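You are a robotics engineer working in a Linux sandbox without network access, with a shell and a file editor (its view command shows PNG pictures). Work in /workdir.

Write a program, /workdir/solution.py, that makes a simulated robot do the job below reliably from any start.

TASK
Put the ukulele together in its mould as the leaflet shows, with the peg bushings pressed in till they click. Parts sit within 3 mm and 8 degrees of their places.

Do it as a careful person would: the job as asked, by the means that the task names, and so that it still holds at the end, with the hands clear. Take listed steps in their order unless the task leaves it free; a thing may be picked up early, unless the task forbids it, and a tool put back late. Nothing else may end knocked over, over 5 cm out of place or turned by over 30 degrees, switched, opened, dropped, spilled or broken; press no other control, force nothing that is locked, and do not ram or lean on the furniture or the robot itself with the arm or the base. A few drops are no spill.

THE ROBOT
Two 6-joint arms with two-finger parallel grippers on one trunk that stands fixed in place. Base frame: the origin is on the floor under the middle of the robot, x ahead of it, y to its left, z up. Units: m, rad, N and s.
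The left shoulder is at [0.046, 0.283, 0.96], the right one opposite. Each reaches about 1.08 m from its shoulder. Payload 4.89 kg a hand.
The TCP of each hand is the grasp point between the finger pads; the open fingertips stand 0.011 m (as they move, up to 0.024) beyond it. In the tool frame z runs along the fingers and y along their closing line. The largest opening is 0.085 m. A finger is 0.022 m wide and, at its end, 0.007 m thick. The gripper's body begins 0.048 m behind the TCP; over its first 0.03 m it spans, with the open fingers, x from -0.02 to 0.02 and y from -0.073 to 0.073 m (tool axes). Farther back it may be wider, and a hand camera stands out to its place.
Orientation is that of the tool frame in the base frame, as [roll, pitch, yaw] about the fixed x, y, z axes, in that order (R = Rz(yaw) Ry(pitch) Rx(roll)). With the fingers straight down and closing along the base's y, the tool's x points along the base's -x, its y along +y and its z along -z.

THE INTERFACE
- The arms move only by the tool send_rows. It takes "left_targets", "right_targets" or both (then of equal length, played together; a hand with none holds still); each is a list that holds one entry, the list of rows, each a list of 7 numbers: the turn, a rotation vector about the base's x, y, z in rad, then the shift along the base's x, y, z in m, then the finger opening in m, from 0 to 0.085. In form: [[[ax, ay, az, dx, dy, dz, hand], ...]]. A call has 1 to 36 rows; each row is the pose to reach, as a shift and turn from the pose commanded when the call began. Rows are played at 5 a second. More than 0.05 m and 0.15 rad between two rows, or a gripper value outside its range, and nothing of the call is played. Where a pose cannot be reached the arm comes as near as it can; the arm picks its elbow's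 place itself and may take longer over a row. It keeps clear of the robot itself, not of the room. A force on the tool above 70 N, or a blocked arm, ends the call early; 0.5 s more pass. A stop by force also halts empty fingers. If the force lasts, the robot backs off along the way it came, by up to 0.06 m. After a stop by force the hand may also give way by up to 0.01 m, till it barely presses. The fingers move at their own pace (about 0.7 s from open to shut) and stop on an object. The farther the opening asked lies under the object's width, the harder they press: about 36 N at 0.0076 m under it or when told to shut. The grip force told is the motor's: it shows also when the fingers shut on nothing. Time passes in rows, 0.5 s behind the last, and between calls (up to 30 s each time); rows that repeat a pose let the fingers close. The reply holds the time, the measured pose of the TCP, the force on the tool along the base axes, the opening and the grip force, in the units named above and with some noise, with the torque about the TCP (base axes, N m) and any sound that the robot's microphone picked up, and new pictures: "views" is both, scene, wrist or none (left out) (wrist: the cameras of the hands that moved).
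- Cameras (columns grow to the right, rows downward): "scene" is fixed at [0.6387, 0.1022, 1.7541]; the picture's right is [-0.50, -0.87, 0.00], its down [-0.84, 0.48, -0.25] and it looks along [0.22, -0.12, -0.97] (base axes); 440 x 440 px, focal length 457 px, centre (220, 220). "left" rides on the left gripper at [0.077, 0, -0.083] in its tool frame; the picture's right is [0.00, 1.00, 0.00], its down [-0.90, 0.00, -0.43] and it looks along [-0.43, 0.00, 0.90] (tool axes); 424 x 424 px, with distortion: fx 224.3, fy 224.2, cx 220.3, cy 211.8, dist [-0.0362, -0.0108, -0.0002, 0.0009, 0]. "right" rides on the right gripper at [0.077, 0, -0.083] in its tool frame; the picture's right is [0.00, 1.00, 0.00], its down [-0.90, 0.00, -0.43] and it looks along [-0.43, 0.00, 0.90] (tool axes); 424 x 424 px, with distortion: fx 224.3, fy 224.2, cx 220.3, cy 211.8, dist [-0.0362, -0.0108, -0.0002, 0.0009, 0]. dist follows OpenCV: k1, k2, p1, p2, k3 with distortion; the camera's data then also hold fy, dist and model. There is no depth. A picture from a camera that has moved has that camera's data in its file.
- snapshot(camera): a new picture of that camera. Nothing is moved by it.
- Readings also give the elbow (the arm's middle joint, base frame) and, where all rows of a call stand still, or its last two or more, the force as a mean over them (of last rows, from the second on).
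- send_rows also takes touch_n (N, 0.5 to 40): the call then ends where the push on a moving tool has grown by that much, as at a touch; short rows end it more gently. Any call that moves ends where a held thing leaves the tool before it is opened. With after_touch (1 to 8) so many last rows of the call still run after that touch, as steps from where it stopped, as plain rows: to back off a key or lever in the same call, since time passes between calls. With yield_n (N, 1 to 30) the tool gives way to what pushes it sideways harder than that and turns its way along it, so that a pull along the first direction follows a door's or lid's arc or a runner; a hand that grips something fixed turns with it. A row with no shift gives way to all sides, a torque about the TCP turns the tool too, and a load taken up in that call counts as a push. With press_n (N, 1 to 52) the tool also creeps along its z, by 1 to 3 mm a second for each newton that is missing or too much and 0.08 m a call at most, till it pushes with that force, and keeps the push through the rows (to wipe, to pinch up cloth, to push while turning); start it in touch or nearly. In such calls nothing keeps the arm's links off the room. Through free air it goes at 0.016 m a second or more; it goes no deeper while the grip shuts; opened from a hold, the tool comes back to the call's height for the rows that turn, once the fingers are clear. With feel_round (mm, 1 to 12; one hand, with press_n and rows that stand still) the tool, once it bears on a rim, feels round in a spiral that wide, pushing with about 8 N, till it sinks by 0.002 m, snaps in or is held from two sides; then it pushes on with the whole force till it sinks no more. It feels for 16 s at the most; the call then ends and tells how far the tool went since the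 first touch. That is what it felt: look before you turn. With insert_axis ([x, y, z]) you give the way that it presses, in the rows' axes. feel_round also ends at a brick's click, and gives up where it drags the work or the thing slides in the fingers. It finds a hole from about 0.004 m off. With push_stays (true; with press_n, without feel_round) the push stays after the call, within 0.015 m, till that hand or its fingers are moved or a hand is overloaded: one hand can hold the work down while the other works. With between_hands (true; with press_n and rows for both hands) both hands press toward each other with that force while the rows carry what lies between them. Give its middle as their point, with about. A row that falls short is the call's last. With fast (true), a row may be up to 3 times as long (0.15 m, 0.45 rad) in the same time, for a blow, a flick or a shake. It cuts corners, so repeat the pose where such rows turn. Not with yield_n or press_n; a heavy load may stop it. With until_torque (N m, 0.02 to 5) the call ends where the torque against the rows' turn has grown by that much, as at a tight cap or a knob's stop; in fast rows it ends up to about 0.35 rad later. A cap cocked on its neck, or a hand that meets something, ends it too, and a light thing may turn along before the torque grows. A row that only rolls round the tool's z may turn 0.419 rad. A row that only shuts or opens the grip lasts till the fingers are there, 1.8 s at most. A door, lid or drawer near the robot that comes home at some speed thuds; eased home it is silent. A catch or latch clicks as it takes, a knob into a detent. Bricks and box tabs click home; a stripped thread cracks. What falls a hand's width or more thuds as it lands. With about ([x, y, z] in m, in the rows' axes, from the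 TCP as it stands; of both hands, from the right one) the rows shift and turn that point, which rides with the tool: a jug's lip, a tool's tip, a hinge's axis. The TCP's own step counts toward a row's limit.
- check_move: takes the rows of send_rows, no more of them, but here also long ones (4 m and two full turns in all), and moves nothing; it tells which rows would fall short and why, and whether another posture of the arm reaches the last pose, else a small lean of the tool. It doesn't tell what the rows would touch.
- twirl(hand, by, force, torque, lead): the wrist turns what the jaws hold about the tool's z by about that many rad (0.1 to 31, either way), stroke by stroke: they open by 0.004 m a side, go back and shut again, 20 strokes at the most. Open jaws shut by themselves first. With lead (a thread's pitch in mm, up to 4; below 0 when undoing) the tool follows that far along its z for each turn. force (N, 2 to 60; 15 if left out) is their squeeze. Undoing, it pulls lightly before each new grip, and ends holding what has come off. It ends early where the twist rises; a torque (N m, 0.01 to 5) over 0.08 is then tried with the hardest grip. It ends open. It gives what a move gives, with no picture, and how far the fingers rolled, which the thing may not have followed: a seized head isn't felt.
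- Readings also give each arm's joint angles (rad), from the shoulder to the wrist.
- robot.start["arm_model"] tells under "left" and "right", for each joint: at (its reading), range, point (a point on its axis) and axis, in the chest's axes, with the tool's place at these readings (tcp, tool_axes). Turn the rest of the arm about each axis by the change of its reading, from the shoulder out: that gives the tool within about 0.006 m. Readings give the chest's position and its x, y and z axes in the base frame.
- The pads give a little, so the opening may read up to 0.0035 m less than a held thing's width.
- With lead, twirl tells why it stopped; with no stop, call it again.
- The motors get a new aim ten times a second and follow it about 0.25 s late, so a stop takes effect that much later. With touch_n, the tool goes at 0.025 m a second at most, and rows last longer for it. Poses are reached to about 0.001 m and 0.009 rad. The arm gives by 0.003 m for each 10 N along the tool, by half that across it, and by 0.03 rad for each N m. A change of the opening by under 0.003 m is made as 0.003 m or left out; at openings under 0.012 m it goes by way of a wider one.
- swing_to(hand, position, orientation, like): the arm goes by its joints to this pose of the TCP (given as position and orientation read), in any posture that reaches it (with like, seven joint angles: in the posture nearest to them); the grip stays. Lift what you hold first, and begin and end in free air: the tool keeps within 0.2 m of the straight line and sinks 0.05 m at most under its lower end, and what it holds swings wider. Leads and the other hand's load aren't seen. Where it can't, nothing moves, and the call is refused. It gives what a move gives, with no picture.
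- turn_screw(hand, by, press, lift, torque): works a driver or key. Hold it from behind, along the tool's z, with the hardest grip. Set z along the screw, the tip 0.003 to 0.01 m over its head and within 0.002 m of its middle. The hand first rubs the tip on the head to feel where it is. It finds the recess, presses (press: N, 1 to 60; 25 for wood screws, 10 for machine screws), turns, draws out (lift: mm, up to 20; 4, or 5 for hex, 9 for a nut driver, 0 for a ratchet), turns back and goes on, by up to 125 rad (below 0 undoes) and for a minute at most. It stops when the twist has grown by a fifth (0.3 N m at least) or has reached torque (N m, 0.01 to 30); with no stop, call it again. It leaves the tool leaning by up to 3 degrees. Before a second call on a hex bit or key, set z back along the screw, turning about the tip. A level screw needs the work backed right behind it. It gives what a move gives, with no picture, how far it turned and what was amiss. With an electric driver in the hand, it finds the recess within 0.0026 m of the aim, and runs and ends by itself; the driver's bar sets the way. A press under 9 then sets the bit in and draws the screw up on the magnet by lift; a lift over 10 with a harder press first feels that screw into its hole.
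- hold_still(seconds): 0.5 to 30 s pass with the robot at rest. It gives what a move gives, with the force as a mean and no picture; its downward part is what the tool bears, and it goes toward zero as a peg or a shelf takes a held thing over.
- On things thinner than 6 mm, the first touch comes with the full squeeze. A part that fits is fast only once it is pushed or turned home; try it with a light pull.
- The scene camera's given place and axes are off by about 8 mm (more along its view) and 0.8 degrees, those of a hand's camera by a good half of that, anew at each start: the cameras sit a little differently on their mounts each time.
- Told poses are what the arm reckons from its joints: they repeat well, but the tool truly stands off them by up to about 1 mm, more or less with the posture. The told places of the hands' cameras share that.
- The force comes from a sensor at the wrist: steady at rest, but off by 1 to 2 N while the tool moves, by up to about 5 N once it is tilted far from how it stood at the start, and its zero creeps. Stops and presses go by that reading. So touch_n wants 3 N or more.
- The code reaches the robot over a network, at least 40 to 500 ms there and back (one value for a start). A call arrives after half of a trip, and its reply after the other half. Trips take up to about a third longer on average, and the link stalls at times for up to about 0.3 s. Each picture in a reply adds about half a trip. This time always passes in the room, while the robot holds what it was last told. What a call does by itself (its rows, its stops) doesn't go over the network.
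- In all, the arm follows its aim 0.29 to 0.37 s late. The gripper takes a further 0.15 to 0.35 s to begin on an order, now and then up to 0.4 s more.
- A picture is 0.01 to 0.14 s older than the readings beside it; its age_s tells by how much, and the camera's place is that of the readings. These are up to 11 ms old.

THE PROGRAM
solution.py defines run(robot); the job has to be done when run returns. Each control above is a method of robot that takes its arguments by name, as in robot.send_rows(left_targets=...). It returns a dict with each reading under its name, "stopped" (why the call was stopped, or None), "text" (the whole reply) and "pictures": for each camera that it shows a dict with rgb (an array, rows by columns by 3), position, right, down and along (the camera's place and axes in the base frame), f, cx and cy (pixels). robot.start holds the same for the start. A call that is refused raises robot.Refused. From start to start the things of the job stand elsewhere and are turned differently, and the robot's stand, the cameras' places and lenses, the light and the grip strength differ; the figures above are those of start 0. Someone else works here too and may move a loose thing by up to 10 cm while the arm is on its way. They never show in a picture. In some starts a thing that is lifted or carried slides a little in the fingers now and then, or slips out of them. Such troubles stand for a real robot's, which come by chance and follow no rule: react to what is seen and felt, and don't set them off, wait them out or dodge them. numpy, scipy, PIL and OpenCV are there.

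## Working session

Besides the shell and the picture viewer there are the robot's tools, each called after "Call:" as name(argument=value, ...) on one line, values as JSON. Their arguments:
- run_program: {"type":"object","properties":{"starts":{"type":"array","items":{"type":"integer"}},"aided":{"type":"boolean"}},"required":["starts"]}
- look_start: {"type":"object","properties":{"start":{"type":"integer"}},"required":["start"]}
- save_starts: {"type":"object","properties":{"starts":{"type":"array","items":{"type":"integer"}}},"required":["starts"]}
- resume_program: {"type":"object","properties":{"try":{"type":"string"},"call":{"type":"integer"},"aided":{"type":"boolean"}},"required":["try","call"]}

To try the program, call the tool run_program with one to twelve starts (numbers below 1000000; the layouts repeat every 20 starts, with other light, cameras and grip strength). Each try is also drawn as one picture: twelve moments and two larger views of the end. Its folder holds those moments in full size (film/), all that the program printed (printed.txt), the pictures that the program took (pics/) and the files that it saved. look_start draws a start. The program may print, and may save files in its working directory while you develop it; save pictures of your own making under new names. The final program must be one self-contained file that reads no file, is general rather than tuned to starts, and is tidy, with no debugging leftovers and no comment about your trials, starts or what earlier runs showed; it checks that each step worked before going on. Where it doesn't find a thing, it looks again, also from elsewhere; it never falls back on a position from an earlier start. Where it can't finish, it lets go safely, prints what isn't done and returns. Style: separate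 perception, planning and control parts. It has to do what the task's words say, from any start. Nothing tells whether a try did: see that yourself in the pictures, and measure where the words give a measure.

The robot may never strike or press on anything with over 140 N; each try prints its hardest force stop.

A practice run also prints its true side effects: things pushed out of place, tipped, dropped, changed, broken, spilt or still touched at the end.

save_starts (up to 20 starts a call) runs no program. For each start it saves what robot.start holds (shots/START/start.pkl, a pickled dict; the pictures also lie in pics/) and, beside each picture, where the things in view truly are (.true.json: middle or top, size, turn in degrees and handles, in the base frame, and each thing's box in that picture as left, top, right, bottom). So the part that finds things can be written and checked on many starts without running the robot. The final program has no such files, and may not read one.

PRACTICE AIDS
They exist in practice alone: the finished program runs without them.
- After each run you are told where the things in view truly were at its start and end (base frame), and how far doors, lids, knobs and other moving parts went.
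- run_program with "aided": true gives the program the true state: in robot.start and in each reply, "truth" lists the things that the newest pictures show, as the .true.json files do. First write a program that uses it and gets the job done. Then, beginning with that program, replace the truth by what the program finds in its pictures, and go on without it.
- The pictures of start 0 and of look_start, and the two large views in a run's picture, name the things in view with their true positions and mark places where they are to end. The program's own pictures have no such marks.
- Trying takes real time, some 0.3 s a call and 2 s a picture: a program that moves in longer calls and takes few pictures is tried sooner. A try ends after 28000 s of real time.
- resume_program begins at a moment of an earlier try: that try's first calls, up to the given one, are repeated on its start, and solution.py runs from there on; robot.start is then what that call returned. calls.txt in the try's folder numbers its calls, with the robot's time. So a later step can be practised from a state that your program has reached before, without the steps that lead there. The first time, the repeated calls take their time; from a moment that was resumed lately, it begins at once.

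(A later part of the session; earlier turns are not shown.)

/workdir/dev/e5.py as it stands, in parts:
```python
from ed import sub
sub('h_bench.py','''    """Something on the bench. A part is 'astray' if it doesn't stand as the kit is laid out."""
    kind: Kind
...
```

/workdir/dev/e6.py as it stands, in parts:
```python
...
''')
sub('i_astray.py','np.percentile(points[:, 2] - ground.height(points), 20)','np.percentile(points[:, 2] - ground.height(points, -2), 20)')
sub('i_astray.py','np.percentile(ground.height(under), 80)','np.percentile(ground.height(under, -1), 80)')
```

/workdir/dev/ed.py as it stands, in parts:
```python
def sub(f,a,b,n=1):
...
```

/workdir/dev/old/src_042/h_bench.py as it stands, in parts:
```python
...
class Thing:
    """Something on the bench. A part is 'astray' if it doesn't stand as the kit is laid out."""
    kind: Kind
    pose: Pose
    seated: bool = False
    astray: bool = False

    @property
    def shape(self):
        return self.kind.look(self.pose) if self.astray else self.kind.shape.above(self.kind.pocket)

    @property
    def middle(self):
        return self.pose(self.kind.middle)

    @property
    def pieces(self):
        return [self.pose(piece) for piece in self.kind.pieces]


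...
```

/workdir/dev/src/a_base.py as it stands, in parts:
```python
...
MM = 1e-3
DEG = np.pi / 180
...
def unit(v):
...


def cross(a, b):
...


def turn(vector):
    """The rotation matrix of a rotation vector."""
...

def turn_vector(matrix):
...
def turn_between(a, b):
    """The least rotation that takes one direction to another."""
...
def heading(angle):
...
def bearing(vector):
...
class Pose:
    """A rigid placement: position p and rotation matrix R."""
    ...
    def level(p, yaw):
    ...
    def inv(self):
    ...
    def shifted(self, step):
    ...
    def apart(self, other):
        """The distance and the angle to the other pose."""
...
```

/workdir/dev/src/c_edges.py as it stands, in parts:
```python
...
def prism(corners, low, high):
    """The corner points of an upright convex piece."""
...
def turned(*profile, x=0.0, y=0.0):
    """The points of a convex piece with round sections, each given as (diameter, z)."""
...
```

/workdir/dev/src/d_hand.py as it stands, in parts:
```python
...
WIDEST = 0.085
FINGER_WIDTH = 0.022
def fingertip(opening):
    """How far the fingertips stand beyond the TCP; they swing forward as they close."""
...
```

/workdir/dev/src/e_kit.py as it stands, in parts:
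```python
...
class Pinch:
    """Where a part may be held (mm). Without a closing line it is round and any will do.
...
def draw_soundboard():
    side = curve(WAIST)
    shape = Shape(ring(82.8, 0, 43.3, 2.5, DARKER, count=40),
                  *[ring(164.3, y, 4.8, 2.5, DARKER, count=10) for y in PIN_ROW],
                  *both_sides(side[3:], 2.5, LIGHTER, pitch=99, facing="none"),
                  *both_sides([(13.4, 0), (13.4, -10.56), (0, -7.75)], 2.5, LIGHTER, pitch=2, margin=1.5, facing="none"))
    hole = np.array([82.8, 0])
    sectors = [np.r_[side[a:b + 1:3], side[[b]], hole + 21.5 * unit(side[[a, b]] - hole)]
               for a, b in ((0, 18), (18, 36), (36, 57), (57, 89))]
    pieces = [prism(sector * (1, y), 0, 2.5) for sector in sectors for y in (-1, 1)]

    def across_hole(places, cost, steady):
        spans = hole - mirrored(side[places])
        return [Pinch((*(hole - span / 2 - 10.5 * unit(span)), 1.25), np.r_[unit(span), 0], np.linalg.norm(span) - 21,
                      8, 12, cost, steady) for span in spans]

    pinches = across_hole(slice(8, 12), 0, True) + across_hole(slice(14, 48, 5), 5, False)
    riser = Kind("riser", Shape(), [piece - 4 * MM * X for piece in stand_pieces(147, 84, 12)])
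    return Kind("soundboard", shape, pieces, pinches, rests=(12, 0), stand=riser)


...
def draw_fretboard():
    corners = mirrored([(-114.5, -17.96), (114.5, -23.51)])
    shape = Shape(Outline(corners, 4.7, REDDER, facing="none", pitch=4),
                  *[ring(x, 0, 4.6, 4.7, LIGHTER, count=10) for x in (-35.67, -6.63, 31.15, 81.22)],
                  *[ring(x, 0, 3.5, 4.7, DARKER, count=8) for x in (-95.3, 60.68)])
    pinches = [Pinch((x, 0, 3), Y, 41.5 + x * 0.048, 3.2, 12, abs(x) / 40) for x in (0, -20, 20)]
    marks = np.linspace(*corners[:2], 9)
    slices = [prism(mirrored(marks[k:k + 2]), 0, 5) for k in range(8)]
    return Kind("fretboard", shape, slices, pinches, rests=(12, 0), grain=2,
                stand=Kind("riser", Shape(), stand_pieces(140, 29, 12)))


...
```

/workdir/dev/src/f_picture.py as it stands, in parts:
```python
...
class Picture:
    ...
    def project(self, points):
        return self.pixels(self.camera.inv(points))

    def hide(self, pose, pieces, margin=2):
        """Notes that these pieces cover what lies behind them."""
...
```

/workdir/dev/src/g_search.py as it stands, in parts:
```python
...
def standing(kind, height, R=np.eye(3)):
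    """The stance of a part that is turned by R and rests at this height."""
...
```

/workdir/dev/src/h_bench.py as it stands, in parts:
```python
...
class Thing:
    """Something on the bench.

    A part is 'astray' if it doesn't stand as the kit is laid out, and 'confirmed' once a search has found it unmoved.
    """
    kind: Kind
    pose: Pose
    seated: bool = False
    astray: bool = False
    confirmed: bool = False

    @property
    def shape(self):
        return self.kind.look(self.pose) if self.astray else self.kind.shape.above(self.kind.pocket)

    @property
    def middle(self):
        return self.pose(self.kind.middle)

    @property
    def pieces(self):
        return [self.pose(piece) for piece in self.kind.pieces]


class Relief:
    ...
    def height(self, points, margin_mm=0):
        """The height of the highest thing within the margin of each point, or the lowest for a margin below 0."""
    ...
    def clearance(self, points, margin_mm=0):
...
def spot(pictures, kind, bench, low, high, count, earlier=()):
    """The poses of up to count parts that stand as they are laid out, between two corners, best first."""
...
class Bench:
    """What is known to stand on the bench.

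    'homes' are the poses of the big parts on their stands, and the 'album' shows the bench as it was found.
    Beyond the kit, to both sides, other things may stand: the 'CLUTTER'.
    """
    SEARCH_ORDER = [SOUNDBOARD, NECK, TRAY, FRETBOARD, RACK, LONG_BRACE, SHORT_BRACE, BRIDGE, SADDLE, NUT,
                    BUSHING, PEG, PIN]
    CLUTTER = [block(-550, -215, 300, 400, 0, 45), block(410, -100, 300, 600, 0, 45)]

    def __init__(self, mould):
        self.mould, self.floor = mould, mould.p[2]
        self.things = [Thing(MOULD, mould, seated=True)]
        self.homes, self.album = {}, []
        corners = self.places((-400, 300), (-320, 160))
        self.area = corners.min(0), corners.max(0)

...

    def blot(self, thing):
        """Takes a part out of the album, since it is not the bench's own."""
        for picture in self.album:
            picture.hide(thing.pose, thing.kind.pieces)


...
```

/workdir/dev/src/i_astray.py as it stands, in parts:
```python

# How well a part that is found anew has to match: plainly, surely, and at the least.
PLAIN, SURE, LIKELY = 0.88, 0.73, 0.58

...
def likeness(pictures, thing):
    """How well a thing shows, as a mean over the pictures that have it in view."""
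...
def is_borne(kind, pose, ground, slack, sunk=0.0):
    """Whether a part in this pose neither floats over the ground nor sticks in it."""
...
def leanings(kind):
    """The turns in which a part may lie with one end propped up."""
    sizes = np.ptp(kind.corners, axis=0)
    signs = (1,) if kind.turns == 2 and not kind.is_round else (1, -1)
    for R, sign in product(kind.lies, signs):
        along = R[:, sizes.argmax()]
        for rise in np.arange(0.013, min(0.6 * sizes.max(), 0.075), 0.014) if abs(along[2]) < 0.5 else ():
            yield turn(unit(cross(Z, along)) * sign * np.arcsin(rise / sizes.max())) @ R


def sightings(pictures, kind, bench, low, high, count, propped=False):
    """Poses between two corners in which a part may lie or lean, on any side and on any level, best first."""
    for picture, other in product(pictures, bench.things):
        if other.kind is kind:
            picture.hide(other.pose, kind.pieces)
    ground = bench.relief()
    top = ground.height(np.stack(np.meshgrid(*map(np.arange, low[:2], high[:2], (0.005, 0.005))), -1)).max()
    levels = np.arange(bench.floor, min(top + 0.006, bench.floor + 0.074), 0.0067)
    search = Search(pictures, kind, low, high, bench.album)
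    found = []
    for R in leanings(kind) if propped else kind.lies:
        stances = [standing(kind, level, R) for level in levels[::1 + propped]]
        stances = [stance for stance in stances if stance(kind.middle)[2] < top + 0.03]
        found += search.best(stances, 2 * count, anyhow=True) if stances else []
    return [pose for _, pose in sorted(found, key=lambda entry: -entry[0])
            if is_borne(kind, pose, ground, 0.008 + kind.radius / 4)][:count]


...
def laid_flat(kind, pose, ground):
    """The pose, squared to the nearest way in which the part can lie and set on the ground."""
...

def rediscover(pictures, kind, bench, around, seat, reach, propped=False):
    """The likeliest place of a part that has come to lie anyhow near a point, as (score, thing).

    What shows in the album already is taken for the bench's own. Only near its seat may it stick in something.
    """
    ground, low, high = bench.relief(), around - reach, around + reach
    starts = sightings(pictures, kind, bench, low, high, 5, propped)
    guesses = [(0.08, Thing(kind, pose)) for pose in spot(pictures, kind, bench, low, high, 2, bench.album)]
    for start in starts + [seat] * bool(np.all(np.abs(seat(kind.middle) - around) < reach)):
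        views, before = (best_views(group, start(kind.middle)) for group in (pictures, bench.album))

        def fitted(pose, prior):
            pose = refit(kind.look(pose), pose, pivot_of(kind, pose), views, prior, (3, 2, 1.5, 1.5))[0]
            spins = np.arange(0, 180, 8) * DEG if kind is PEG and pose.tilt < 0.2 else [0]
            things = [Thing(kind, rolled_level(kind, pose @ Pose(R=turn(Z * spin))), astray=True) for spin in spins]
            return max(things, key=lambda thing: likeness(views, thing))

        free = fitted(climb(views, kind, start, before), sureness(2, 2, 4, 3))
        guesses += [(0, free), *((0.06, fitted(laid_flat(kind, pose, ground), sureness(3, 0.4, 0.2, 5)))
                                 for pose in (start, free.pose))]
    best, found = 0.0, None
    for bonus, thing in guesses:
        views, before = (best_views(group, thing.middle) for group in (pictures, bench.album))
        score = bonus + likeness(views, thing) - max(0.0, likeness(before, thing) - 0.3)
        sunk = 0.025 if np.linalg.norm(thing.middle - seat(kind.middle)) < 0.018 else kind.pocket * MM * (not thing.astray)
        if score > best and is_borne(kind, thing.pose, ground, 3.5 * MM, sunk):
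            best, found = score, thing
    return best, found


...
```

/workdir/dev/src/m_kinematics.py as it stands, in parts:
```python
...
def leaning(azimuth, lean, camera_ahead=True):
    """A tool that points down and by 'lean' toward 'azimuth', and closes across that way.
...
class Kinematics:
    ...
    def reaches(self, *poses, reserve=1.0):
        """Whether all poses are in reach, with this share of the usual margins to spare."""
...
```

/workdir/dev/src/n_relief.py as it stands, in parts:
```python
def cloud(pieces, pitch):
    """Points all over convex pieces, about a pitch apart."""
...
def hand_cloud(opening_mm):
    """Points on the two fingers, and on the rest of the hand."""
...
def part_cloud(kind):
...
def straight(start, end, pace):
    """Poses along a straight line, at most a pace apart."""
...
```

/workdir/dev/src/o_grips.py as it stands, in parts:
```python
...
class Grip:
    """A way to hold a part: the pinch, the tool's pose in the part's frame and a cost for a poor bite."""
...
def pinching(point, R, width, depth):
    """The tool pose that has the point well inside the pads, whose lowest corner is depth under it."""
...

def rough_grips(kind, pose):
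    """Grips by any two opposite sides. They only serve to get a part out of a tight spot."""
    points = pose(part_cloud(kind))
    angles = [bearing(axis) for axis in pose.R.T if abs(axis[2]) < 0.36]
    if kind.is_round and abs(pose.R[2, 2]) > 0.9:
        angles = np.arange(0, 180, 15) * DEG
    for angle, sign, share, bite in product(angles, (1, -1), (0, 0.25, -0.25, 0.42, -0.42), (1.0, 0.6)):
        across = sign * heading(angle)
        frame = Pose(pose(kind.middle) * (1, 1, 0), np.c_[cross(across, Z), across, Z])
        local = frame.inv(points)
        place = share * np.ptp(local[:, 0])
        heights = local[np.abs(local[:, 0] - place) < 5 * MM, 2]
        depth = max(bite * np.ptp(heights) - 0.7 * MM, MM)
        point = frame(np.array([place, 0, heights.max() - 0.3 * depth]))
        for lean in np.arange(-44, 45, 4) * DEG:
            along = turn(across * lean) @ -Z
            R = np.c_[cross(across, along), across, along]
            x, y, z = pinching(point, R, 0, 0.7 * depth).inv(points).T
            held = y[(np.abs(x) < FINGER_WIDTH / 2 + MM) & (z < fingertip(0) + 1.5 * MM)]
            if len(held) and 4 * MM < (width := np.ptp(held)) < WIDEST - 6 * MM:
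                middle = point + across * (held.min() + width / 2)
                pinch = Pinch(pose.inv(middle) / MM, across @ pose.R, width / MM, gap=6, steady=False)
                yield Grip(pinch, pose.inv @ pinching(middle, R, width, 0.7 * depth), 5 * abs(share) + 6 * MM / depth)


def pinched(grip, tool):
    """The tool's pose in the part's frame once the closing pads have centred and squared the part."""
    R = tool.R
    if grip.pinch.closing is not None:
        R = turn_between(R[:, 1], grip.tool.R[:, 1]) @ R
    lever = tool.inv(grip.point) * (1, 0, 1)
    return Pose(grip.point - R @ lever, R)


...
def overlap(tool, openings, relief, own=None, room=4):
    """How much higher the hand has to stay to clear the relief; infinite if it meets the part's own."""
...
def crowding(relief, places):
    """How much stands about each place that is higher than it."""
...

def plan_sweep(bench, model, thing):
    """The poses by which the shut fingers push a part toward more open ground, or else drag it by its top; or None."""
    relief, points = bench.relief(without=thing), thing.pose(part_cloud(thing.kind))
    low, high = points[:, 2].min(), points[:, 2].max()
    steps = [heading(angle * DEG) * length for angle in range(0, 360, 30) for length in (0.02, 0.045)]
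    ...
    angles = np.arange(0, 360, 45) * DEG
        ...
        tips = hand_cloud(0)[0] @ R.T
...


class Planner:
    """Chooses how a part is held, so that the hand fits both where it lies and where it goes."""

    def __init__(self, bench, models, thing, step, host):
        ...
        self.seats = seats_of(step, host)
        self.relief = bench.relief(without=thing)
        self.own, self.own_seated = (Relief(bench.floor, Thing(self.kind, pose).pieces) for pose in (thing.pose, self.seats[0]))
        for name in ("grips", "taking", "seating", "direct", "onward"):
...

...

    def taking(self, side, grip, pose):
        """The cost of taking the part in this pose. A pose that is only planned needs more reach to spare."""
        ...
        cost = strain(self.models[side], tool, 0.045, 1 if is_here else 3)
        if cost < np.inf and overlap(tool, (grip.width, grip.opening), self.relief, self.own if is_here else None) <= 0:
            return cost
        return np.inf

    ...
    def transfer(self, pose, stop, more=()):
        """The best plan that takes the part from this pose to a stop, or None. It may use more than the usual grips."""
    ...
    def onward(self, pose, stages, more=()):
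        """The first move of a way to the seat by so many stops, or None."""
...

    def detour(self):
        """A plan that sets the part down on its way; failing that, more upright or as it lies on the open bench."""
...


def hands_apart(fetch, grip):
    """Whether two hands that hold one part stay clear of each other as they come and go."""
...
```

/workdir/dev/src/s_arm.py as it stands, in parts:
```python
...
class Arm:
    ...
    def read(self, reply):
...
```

```bash
cd /workdir/dev; cat > ch1.py <<'E'
from ed import sub
import re
# ---- kit
sub('e_kit.py','''    pieces = [prism(sector * (1, y), 0, 2.5) for sector in sectors for y in (-1, 1)]
''','''    pieces = [prism(sector * (1, y), 0, 2.5) for sector in sectors for y in (-1, 1)]
    pieces += [turned((3, 2.5), (3, 7), x=158.75, y=y) for y in (-30, 30)]
''')
sub('e_kit.py','''    pinches = [Pinch((x, 0, 3), Y, 41.5 + x * 0.048, 3.2, 12, abs(x) / 40) for x in (0, -20, 20)]
''','''    pinches = [Pinch((x, 0, 3), Y, 41.5 + x * 0.048, 3.2, 12, abs(x) / 40, abs(x) < 30) for x in range(-80, 81, 20)]
''')
sub('e_kit.py','''rests=(12, 0), grain=2,
                stand''','''rests=(12, 0), grain=2, falls=(X * np.pi / 2, -X * np.pi / 2),
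                stand''')
# ---- bench
sub('h_bench.py','''    """Something on the bench.

    A part is 'astray' if it doesn't stand as the kit is laid out, and 'confirmed' once a search has found it unmoved.
    """
''','''    """Something on the bench. A part is 'astray' if it doesn't stand as the kit is laid out."""
''')
sub('h_bench.py','''    confirmed: bool = False
''','')
sub('h_bench.py','''    'homes' are the poses of the big parts on their stands, and the 'album' shows the bench as it was found.
''','''    'homes' are the poses of the big parts on their stands, the 'album' shows the bench without the part
    in work, and 'tries' tell where that part lay and how the tool went for it.
''')
sub('h_bench.py','self.homes, self.album = {}, []','self.homes, self.album, self.tries = {}, [], []')
sub('h_bench.py','''    def blot(self, thing):
        """Takes a part out of the album, since it is not the bench's own."""
        for picture in self.album:
            picture.hide(thing.pose, thing.kind.pieces)
''','''    def blot(self, thing, newer=()):
        """Takes a part's place out of the album, and adds newer pictures of it."""
        for picture in self.album:
            picture.hide(thing.pose, thing.kind.pieces)
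        self.album += newer

    def note_try(self, thing, tool):
        self.tries.append((copy(thing), tool))

    def tried(self, thing):
        """The poses in which the tool has gone for a part that still lies as it did then."""
        return [tool for then, tool in self.tries
                if np.linalg.norm(then.middle - thing.middle) < 6 * MM and abs(then.pose.tilt - thing.pose.tilt) < 0.4]

    def is_cluttered(self, point):
        place = self.mould.inv(point)[:2]
        return any(np.all((piece.min(0)[:2] < place) & (place < piece.max(0)[:2])) for piece in self.CLUTTER)
''')
# ---- astray
sub('i_astray.py','''# How well a part that is found anew has to match: plainly, surely, and at the least.
PLAIN, SURE, LIKELY = 0.88, 0.73, 0.58''','''# How well a part that is found anew has to match: plainly, surely, likely and at the least.
PLAIN, SURE, LIKELY, FAINT = 0.88, 0.78, 0.62, 0.45''')
sub('i_astray.py','''    """The turns in which a part may lie with one end propped up."""
    sizes = np.ptp(kind.corners, axis=0)
    signs = (1,) if kind.turns == 2 and not kind.is_round else (1, -1)
    for R, sign in product(kind.lies, signs):
        along = R[:, sizes.argmax()]
        for rise in np.arange(0.013, min(0.6 * sizes.max(), 0.075), 0.014) if abs(along[2]) < 0.5 else ():
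            yield turn(unit(cross(Z, along)) * sign * np.arcsin(rise / sizes.max())) @ R
''','''    """The turns in which a part may lie with one end or side propped up."""
    signs = (1,) if kind.turns == 2 and not kind.is_round else (1, -1)
    for R, sign in product(kind.lies[:1] if kind.stand else kind.lies, signs):
        for along, size in zip(R.T, np.ptp(kind.corners, axis=0)):
            for rise in np.arange(0.013, min(0.6 * size, 0.075), 0.014) if abs(along[2]) < 0.5 and size > 0.025 else ():
                yield turn(unit(cross(Z, along)) * sign * np.arcsin(rise / size)) @ R
''')
sub('i_astray.py','''            if is_borne(kind, pose, ground, 0.008 + kind.radius / 4)][:count]''','''            if is_borne(kind, pose, ground, 0.008 + kind.radius / 4) and not bench.is_cluttered(pose(kind.middle))][:count]''')
sub('i_astray.py','''def rediscover(pictures, kind, bench, around, seat, reach, propped=False):
    """The likeliest place of a part that has come to lie anyhow near a point, as (score, thing).

    What shows in the album already is taken for the bench's own. Only near its seat may it stick in something.
    """
    ground, low, high = bench.relief(), around - reach, around + reach
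    starts = sightings(pictures, kind, bench, low, high, 5, propped)
''','''def rediscover(pictures, kind, bench, last, seat, reach, propped=False):
    """The likeliest place of a part that has come to lie anyhow near its last pose, as (score, thing).

    What shows in the album already is taken for the bench's own, and each vain try adds doubt.
    Only near its seat may the part stick in something.
    """
    ground, around = bench.relief(), last(kind.middle)
    low, high = around - reach, around + reach
    starts = sightings(pictures, kind, bench, low, high, 5, propped) + [last] * (not propped)
''')
sub('i_astray.py','''        score = bonus + likeness(views, thing) - max(0.0, likeness(before, thing) - 0.3)
''','''        score = bonus + likeness(views, thing) - max(0.0, likeness(before, thing) - 0.3)
        score -= 0.04 * max(len(bench.tried(thing)) - 1, 0) + bench.is_cluttered(thing.middle)
''')
# ---- grips
s=open('src/o_grips.py').read()
a,b=s.index('def rough_grips'),s.index('def pinched')
s=s[:a]+'''def contact(points, width):
    """How the pads meet points in the tool's frame: their middle and width, the lesser bite and how askew it is."""
    insets = np.minimum(FINGER_WIDTH / 2 - np.abs(points[:, 0]), fingertip(width) - points[:, 2])
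    points, insets = points[insets > -1.2 * MM], insets[insets > -1.2 * MM]
    low, high = points[:, 1].min(initial=1), points[:, 1].max(initial=-1)
    if high - low < 2.5 * MM:
        return 0, 0, 0, 0
    sides = points[:, 1] < low + 0.8 * MM, points[:, 1] > high - 0.8 * MM
    x, y, z = points[sides[1]].mean(0) - points[sides[0]].mean(0)
    return (low + high) / 2, high - low, min(insets[side].max() for side in sides), np.hypot(x, z) / y


def rough_grips(kind, pose):
    """Grips by any two opposite sides or corners. They only serve to get a part out of a tight spot."""
    points = pose(cloud(kind.pieces, 1.2 * MM + kind.radius / 100))
    angles = [bearing(axis) for axis in pose.R.T if abs(axis[2]) < 0.75]
    angles += [] if kind.is_long else list(np.arange(0, 180, 15) * DEG)
    for angle, sign, share, deep in product(angles, (1, -1), (0, 0.2, -0.2, 0.38, -0.38), (1.0, 0.6)):
        across = sign * heading(angle)
        frame = Pose(pose(kind.middle) * (1, 1, 0), np.c_[cross(across, Z), across, Z])
        along, _, heights = frame.inv(points).T
        place = share * np.ptp(along)
        heights = heights[np.abs(along - place) < 5 * MM]
        if not len(heights) or 0 < abs(place) < 6 * MM:
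            continue
        depth = max(deep * np.ptp(heights) - 0.7 * MM, MM)
        point = frame(np.array([place, 0, heights.max() - 0.3 * depth]))
        for lean in np.arange(-45, 46, 6) * DEG:
            down = turn(across * lean) @ -Z
            R = np.c_[cross(across, down), across, down]
            middle, width, bite, skew = contact(pinching(point, R, 0, 0.7 * depth).inv(points), 0)
            if bite > 0.8 * MM and skew < 0.7 and width < WIDEST - 6 * MM:
                pinch = Pinch(pose.inv(point + across * middle) / MM, across @ pose.R, width / MM, gap=6, steady=False)
                tool = pinching(point + across * middle, R, width, 0.7 * depth)
                yield Grip(pinch, pose.inv @ tool, 5 * abs(share) + 6 * MM / min(bite, 4 * MM) + 6 * skew)


'''+s[b:]
s=s.replace('''def contact(points, width):''','''def contact(points):''').replace('fingertip(width) - points[:, 2])','fingertip(0) - points[:, 2])').replace('.inv(points), 0)\n            if bite','.inv(points))\n            if bite')
a,b=s.index('def plan_sweep'),s.index('class Planner')
s=s[:a]+'''def landing(kind, pose, ground):
    """How a part that is slid to this pose comes to lie: flat if it is borne all round, else as it is; None if it can't."""
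    flat = laid_flat(kind, pose, ground)
    points = flat(part_cloud(kind))
    gaps = points[:, 2] - ground.height(points, -1)
    x, y, _ = (points[gaps < gaps.min() + 2.5 * MM] - flat(kind.middle)).T
    angles = np.sort(np.arctan2(y, x))
    if np.diff(np.r_[angles, angles[0] + 2 * np.pi]).max() < 160 * DEG:
        return flat.shifted(-Z * gaps.min())
    return pose if ground.clearance(pose(part_cloud(kind)), -2) > -2.5 * MM else None


def finger_ways(thing, step, drags):
    """Tool poses by which the shut fingers push a part from behind, or drag it by the front of its top."""
    way = unit(step)
    frame = Pose(thing.middle * (1, 1, 0), np.c_[way, cross(Z, way), Z])
    points = frame.inv(thing.pose(part_cloud(thing.kind)))
    x, _, z = points[np.abs(points[:, 1]) < 8 * MM].T
    place = max(x.max() - 8 * MM, 0) * thing.kind.is_long if drags else x.min()
    near = z[np.abs(x - place) < np.abs(x - place).min() + 5 * MM]
    angles = np.arange(0, 360, 45) * DEG
    for lean, azimuth, spin in product((5, 15, 25, 35, 45), angles, angles):
        R = leaning(azimuth, lean * DEG) @ turn(Z * spin)
        tips = hand_cloud(0)[0] @ R.T
        foot = tips[tips[:, 2] < tips[:, 2].min() + 0.5 * MM].mean(0)
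        front = np.max((tips - foot)[tips[:, 2] - foot[2] < np.ptp(near)] @ way)
        start = [place, 0, near.max() - MM] if drags else [place - front - 2 * MM, 0, near.min() + 1.2 * MM]
        yield Pose(frame(np.array(start)) - foot, R)


'''+s[b:]
s=s.replace('''        self.relief = bench.relief(without=thing)
        self.own, self''','''        self.relief, self.tried = bench.relief(without=thing), bench.tried(thing)
        self.own, self''')
s=s.replace('''    def taking(self, side, grip, pose):''','''    def repeats(self, tool):
        """How often the tool has gone for the part in about this pose, in vain."""
        return sum(np.all(np.less(tool.apart(other), (8 * MM, 25 * DEG))) for other in self.tried)

    def taking(self, side, grip, pose):''')
s=s.replace('''self.own if is_here else None) <= 0:
            return cost
''','''self.own if is_here else None) <= 0:
            return cost + 4 * is_here * self.repeats(tool)
''')
a,b=s.index('    def detour(self):'),s.index('def hands_apart')
s=s[:a]+'''    def dumps(self):
        """Poses in open places in which the part may be let go: more upright than it is, or about as it lies."""
        kind, here = self.kind, self.thing.pose
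        flat = here.R if kind.stand else laid_flat(kind, here, self.relief).R
        righting = turn_vector(turn_between(here.R[:, 2], Z))
        turns = [turn(unit(righting) * min(here.tilt, 13 * DEG)) @ here.R, here.R] if kind.stand else [flat, here.R]
        yield from (stop for stop in self.stops if stop.tilt < here.tilt - 1)
        for R, frame in product(turns, self.stops if kind.stand else self.clearings):
            middle = Pose.level(frame(kind.middle * (1, 1, 0) * bool(kind.stand)), frame.yaw - here.yaw * bool(kind.stand))
            yield middle @ standing(kind, 0, R)

    def detour(self):
        """A plan that sets the part down on its way; failing that, anyhow in an open place."""
        here = self.thing.pose
        if plan := self.onward(here, 1):
            return plan
        rough = tuple(grip for grip in rough_grips(self.kind, here)
                      if any(self.taking(side, grip, here) < np.inf for side in self.models))
        return (self.onward(here, 1, rough) or self.onward(here, 2, rough)
                or next(filter(None, (self.transfer(here, stop, rough) for stop in self.dumps())), None))

    def slides(self):
        """The steps by which the part can be slid, best first: to where it can be taken, and toward open ground."""
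        kind, here, relief = self.kind, self.thing.pose, self.relief
        points = here(part_cloud(kind))
        ledge = min(relief.height(points, 1).max(), points[:, 2].max() if here.tilt > 0.1 else points[:, 2].min())
        ledge = max(ledge if kind.is_long else 0, points[:, 2].min()) + 2.5 * MM
        ranked = []
        for angle, length in product(np.arange(0, 360, 30) * DEG + here.yaw, (0.025, 0.045, 0.075)):
            step = heading(angle) * length
            if any(relief.height(points + share * step, -2).max() > ledge for share in np.linspace(0.2, 1, 9)):
                continue
            pose = landing(kind, here.shifted(step), relief)
            if pose and pose(kind.middle)[2] > self.thing.middle[2] - 0.02 and not self.bench.is_cluttered(pose(kind.middle)):
                can_take = any(self.taking(side, grip, pose) < np.inf
                               for grips in self.grips(pose) for grip in grips[::3] for side in self.models)
                low = np.r_[pose(kind.middle)[:2], pose(kind.corners)[:, 2].min() + MM]
                ranked.append((crowding(relief, low) + step[0] + 5 * (not can_take), step))
        return [step for _, step in sorted(ranked, key=lambda entry: entry[0])]

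    def sweep(self):
        """The hand and its poses that slide the part to a better place, and whether they drag it; or None."""
        if self.kind.pocket and not self.thing.astray:
            return None
        sides = sorted(self.models, key=lambda side: np.linalg.norm(self.models[side].base - self.thing.middle))
        steps = self.slides()[:12]
        tries = len(self.tried)
        for step, drags, side in product(steps[tries // 2:] + steps[:tries // 2], (False, True), sides):
            for start in finger_ways(self.thing, step, drags):
                poses = [start] + straight(start, start.shifted(step), 0.004)
                if (not self.repeats(start) and self.models[side].reaches(start, poses[-1], start.shifted(Z * 0.03))
                        and all(overlap(pose, (0,), self.relief, room=2) <= 0 for pose in poses[::2] + poses[-1:])):
                    return side, poses, drags
        return None


'''+s[b:]
open('src/o_grips.py','w').write(s)
E
python ch1.py; cat ed.py; sed -n 1,60p src/p_braces.py
```

```text
def sub(f,a,b,n=1):
    f='/workdir/dev/src/'+f if '/' not in f else f
    s=open(f).read(); assert s.count(a)==n,(f,a,s.count(a)); open(f,'w').write(s.replace(a,b))


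# The braces lie too far off for a square grip, so they are first brought to the free bench beyond
# the mould's head. This is the place there for a brace's near end, in the mould's frame.
LANDING = Pose.level(np.array([-388, 5, 0]) * MM, np.pi / 2 + 24 * DEG)
SHOVE_GOAL = -330 * MM


def lies_far(bench, thing):
    """Whether it is a brace that lies behind the mould's neck or beyond its head."""
    u, v, _ = bench.mould.inv(thing.middle) / MM
    return thing.kind in BRACES and (u < 0 and v > 30 or u < -295 and v > -20)


@dataclass
class Ferry:
    """A slanted grip on a brace: where the tool takes it and where it sets it down."""
    tool: Pose
    opening: float
    landing: Pose


def plan_ferry(bench, model, brace):
    """The least slanted grip that has a good bite on the brace, or None."""
    relief = bench.relief(without=brace)
    frame, half = lying_frame(brace.kind, brace.pose)
    landed = bench.mould @ LANDING @ Pose(half * (0, -1, 1))
    best, lowest = None, np.inf
    for along, lean in product(np.arange(half[1] - 0.009, 0, -0.008), np.arange(0, 41, 8) * DEG):
        for roll in np.arange(0, 36) * DEG:
            local, opening, bite = slanted(half, along, lean, roll, -3 * MM)
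            if model.reaches(tool := frame @ local, tool.shifted(way_out(tool) * 0.02)):
                break
        else:
            continue
        rise = max(0.0, 1.0 * MM - relief.clearance(tool(hand_cloud(round(opening / MM))[0]), 1))
        local, opening, bite = slanted(half, along, lean, roll, rise - 3 * MM)
        spare = bite / MM - 2 - roll / (8 * DEG)
        cost = roll / (10 * DEG) - min(spare, 3)
        tool, landing = frame @ local, landed @ Pose(R=turn(Y * roll)) @ local
        landing = clear_of(relief, landing, hand_cloud(round(opening / MM))[0], 0.5 * MM)
        if (spare > 0 and cost < lowest and model.reaches(tool, landing.shifted(Z * 0.02))
                and all(overlap(pose, (opening,), relief) <= 0 for pose in (tool, landing))):
            best, lowest = Ferry(tool, opening, landing), cost
    return best


def slanted(half, along, lean, roll, rise):
    """A rolled tool in a brace's lying frame, its opening, and how far the upper pad overlaps the brace.

    The lower pad's tip stands by 'rise' above the brace's underside.
    """
    gap, rolled = 1.8 * MM, turn(-Y * roll)
    R = rolled @ leaning(-np.pi / 2, lean)
    corner = np.array([-half[0] - gap - min(rise, 0) * np.tan(roll), along, rise - half[2]])
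    across, _, bite = (half - corner) @ rolled
    opening = max(across + gap, 0.0125)
    return Pose(corner - R @ [-FINGER_WIDTH / 2, -np.sign(R[0, 1]) * opening / 2, fingertip(opening)], R), opening, bite
```

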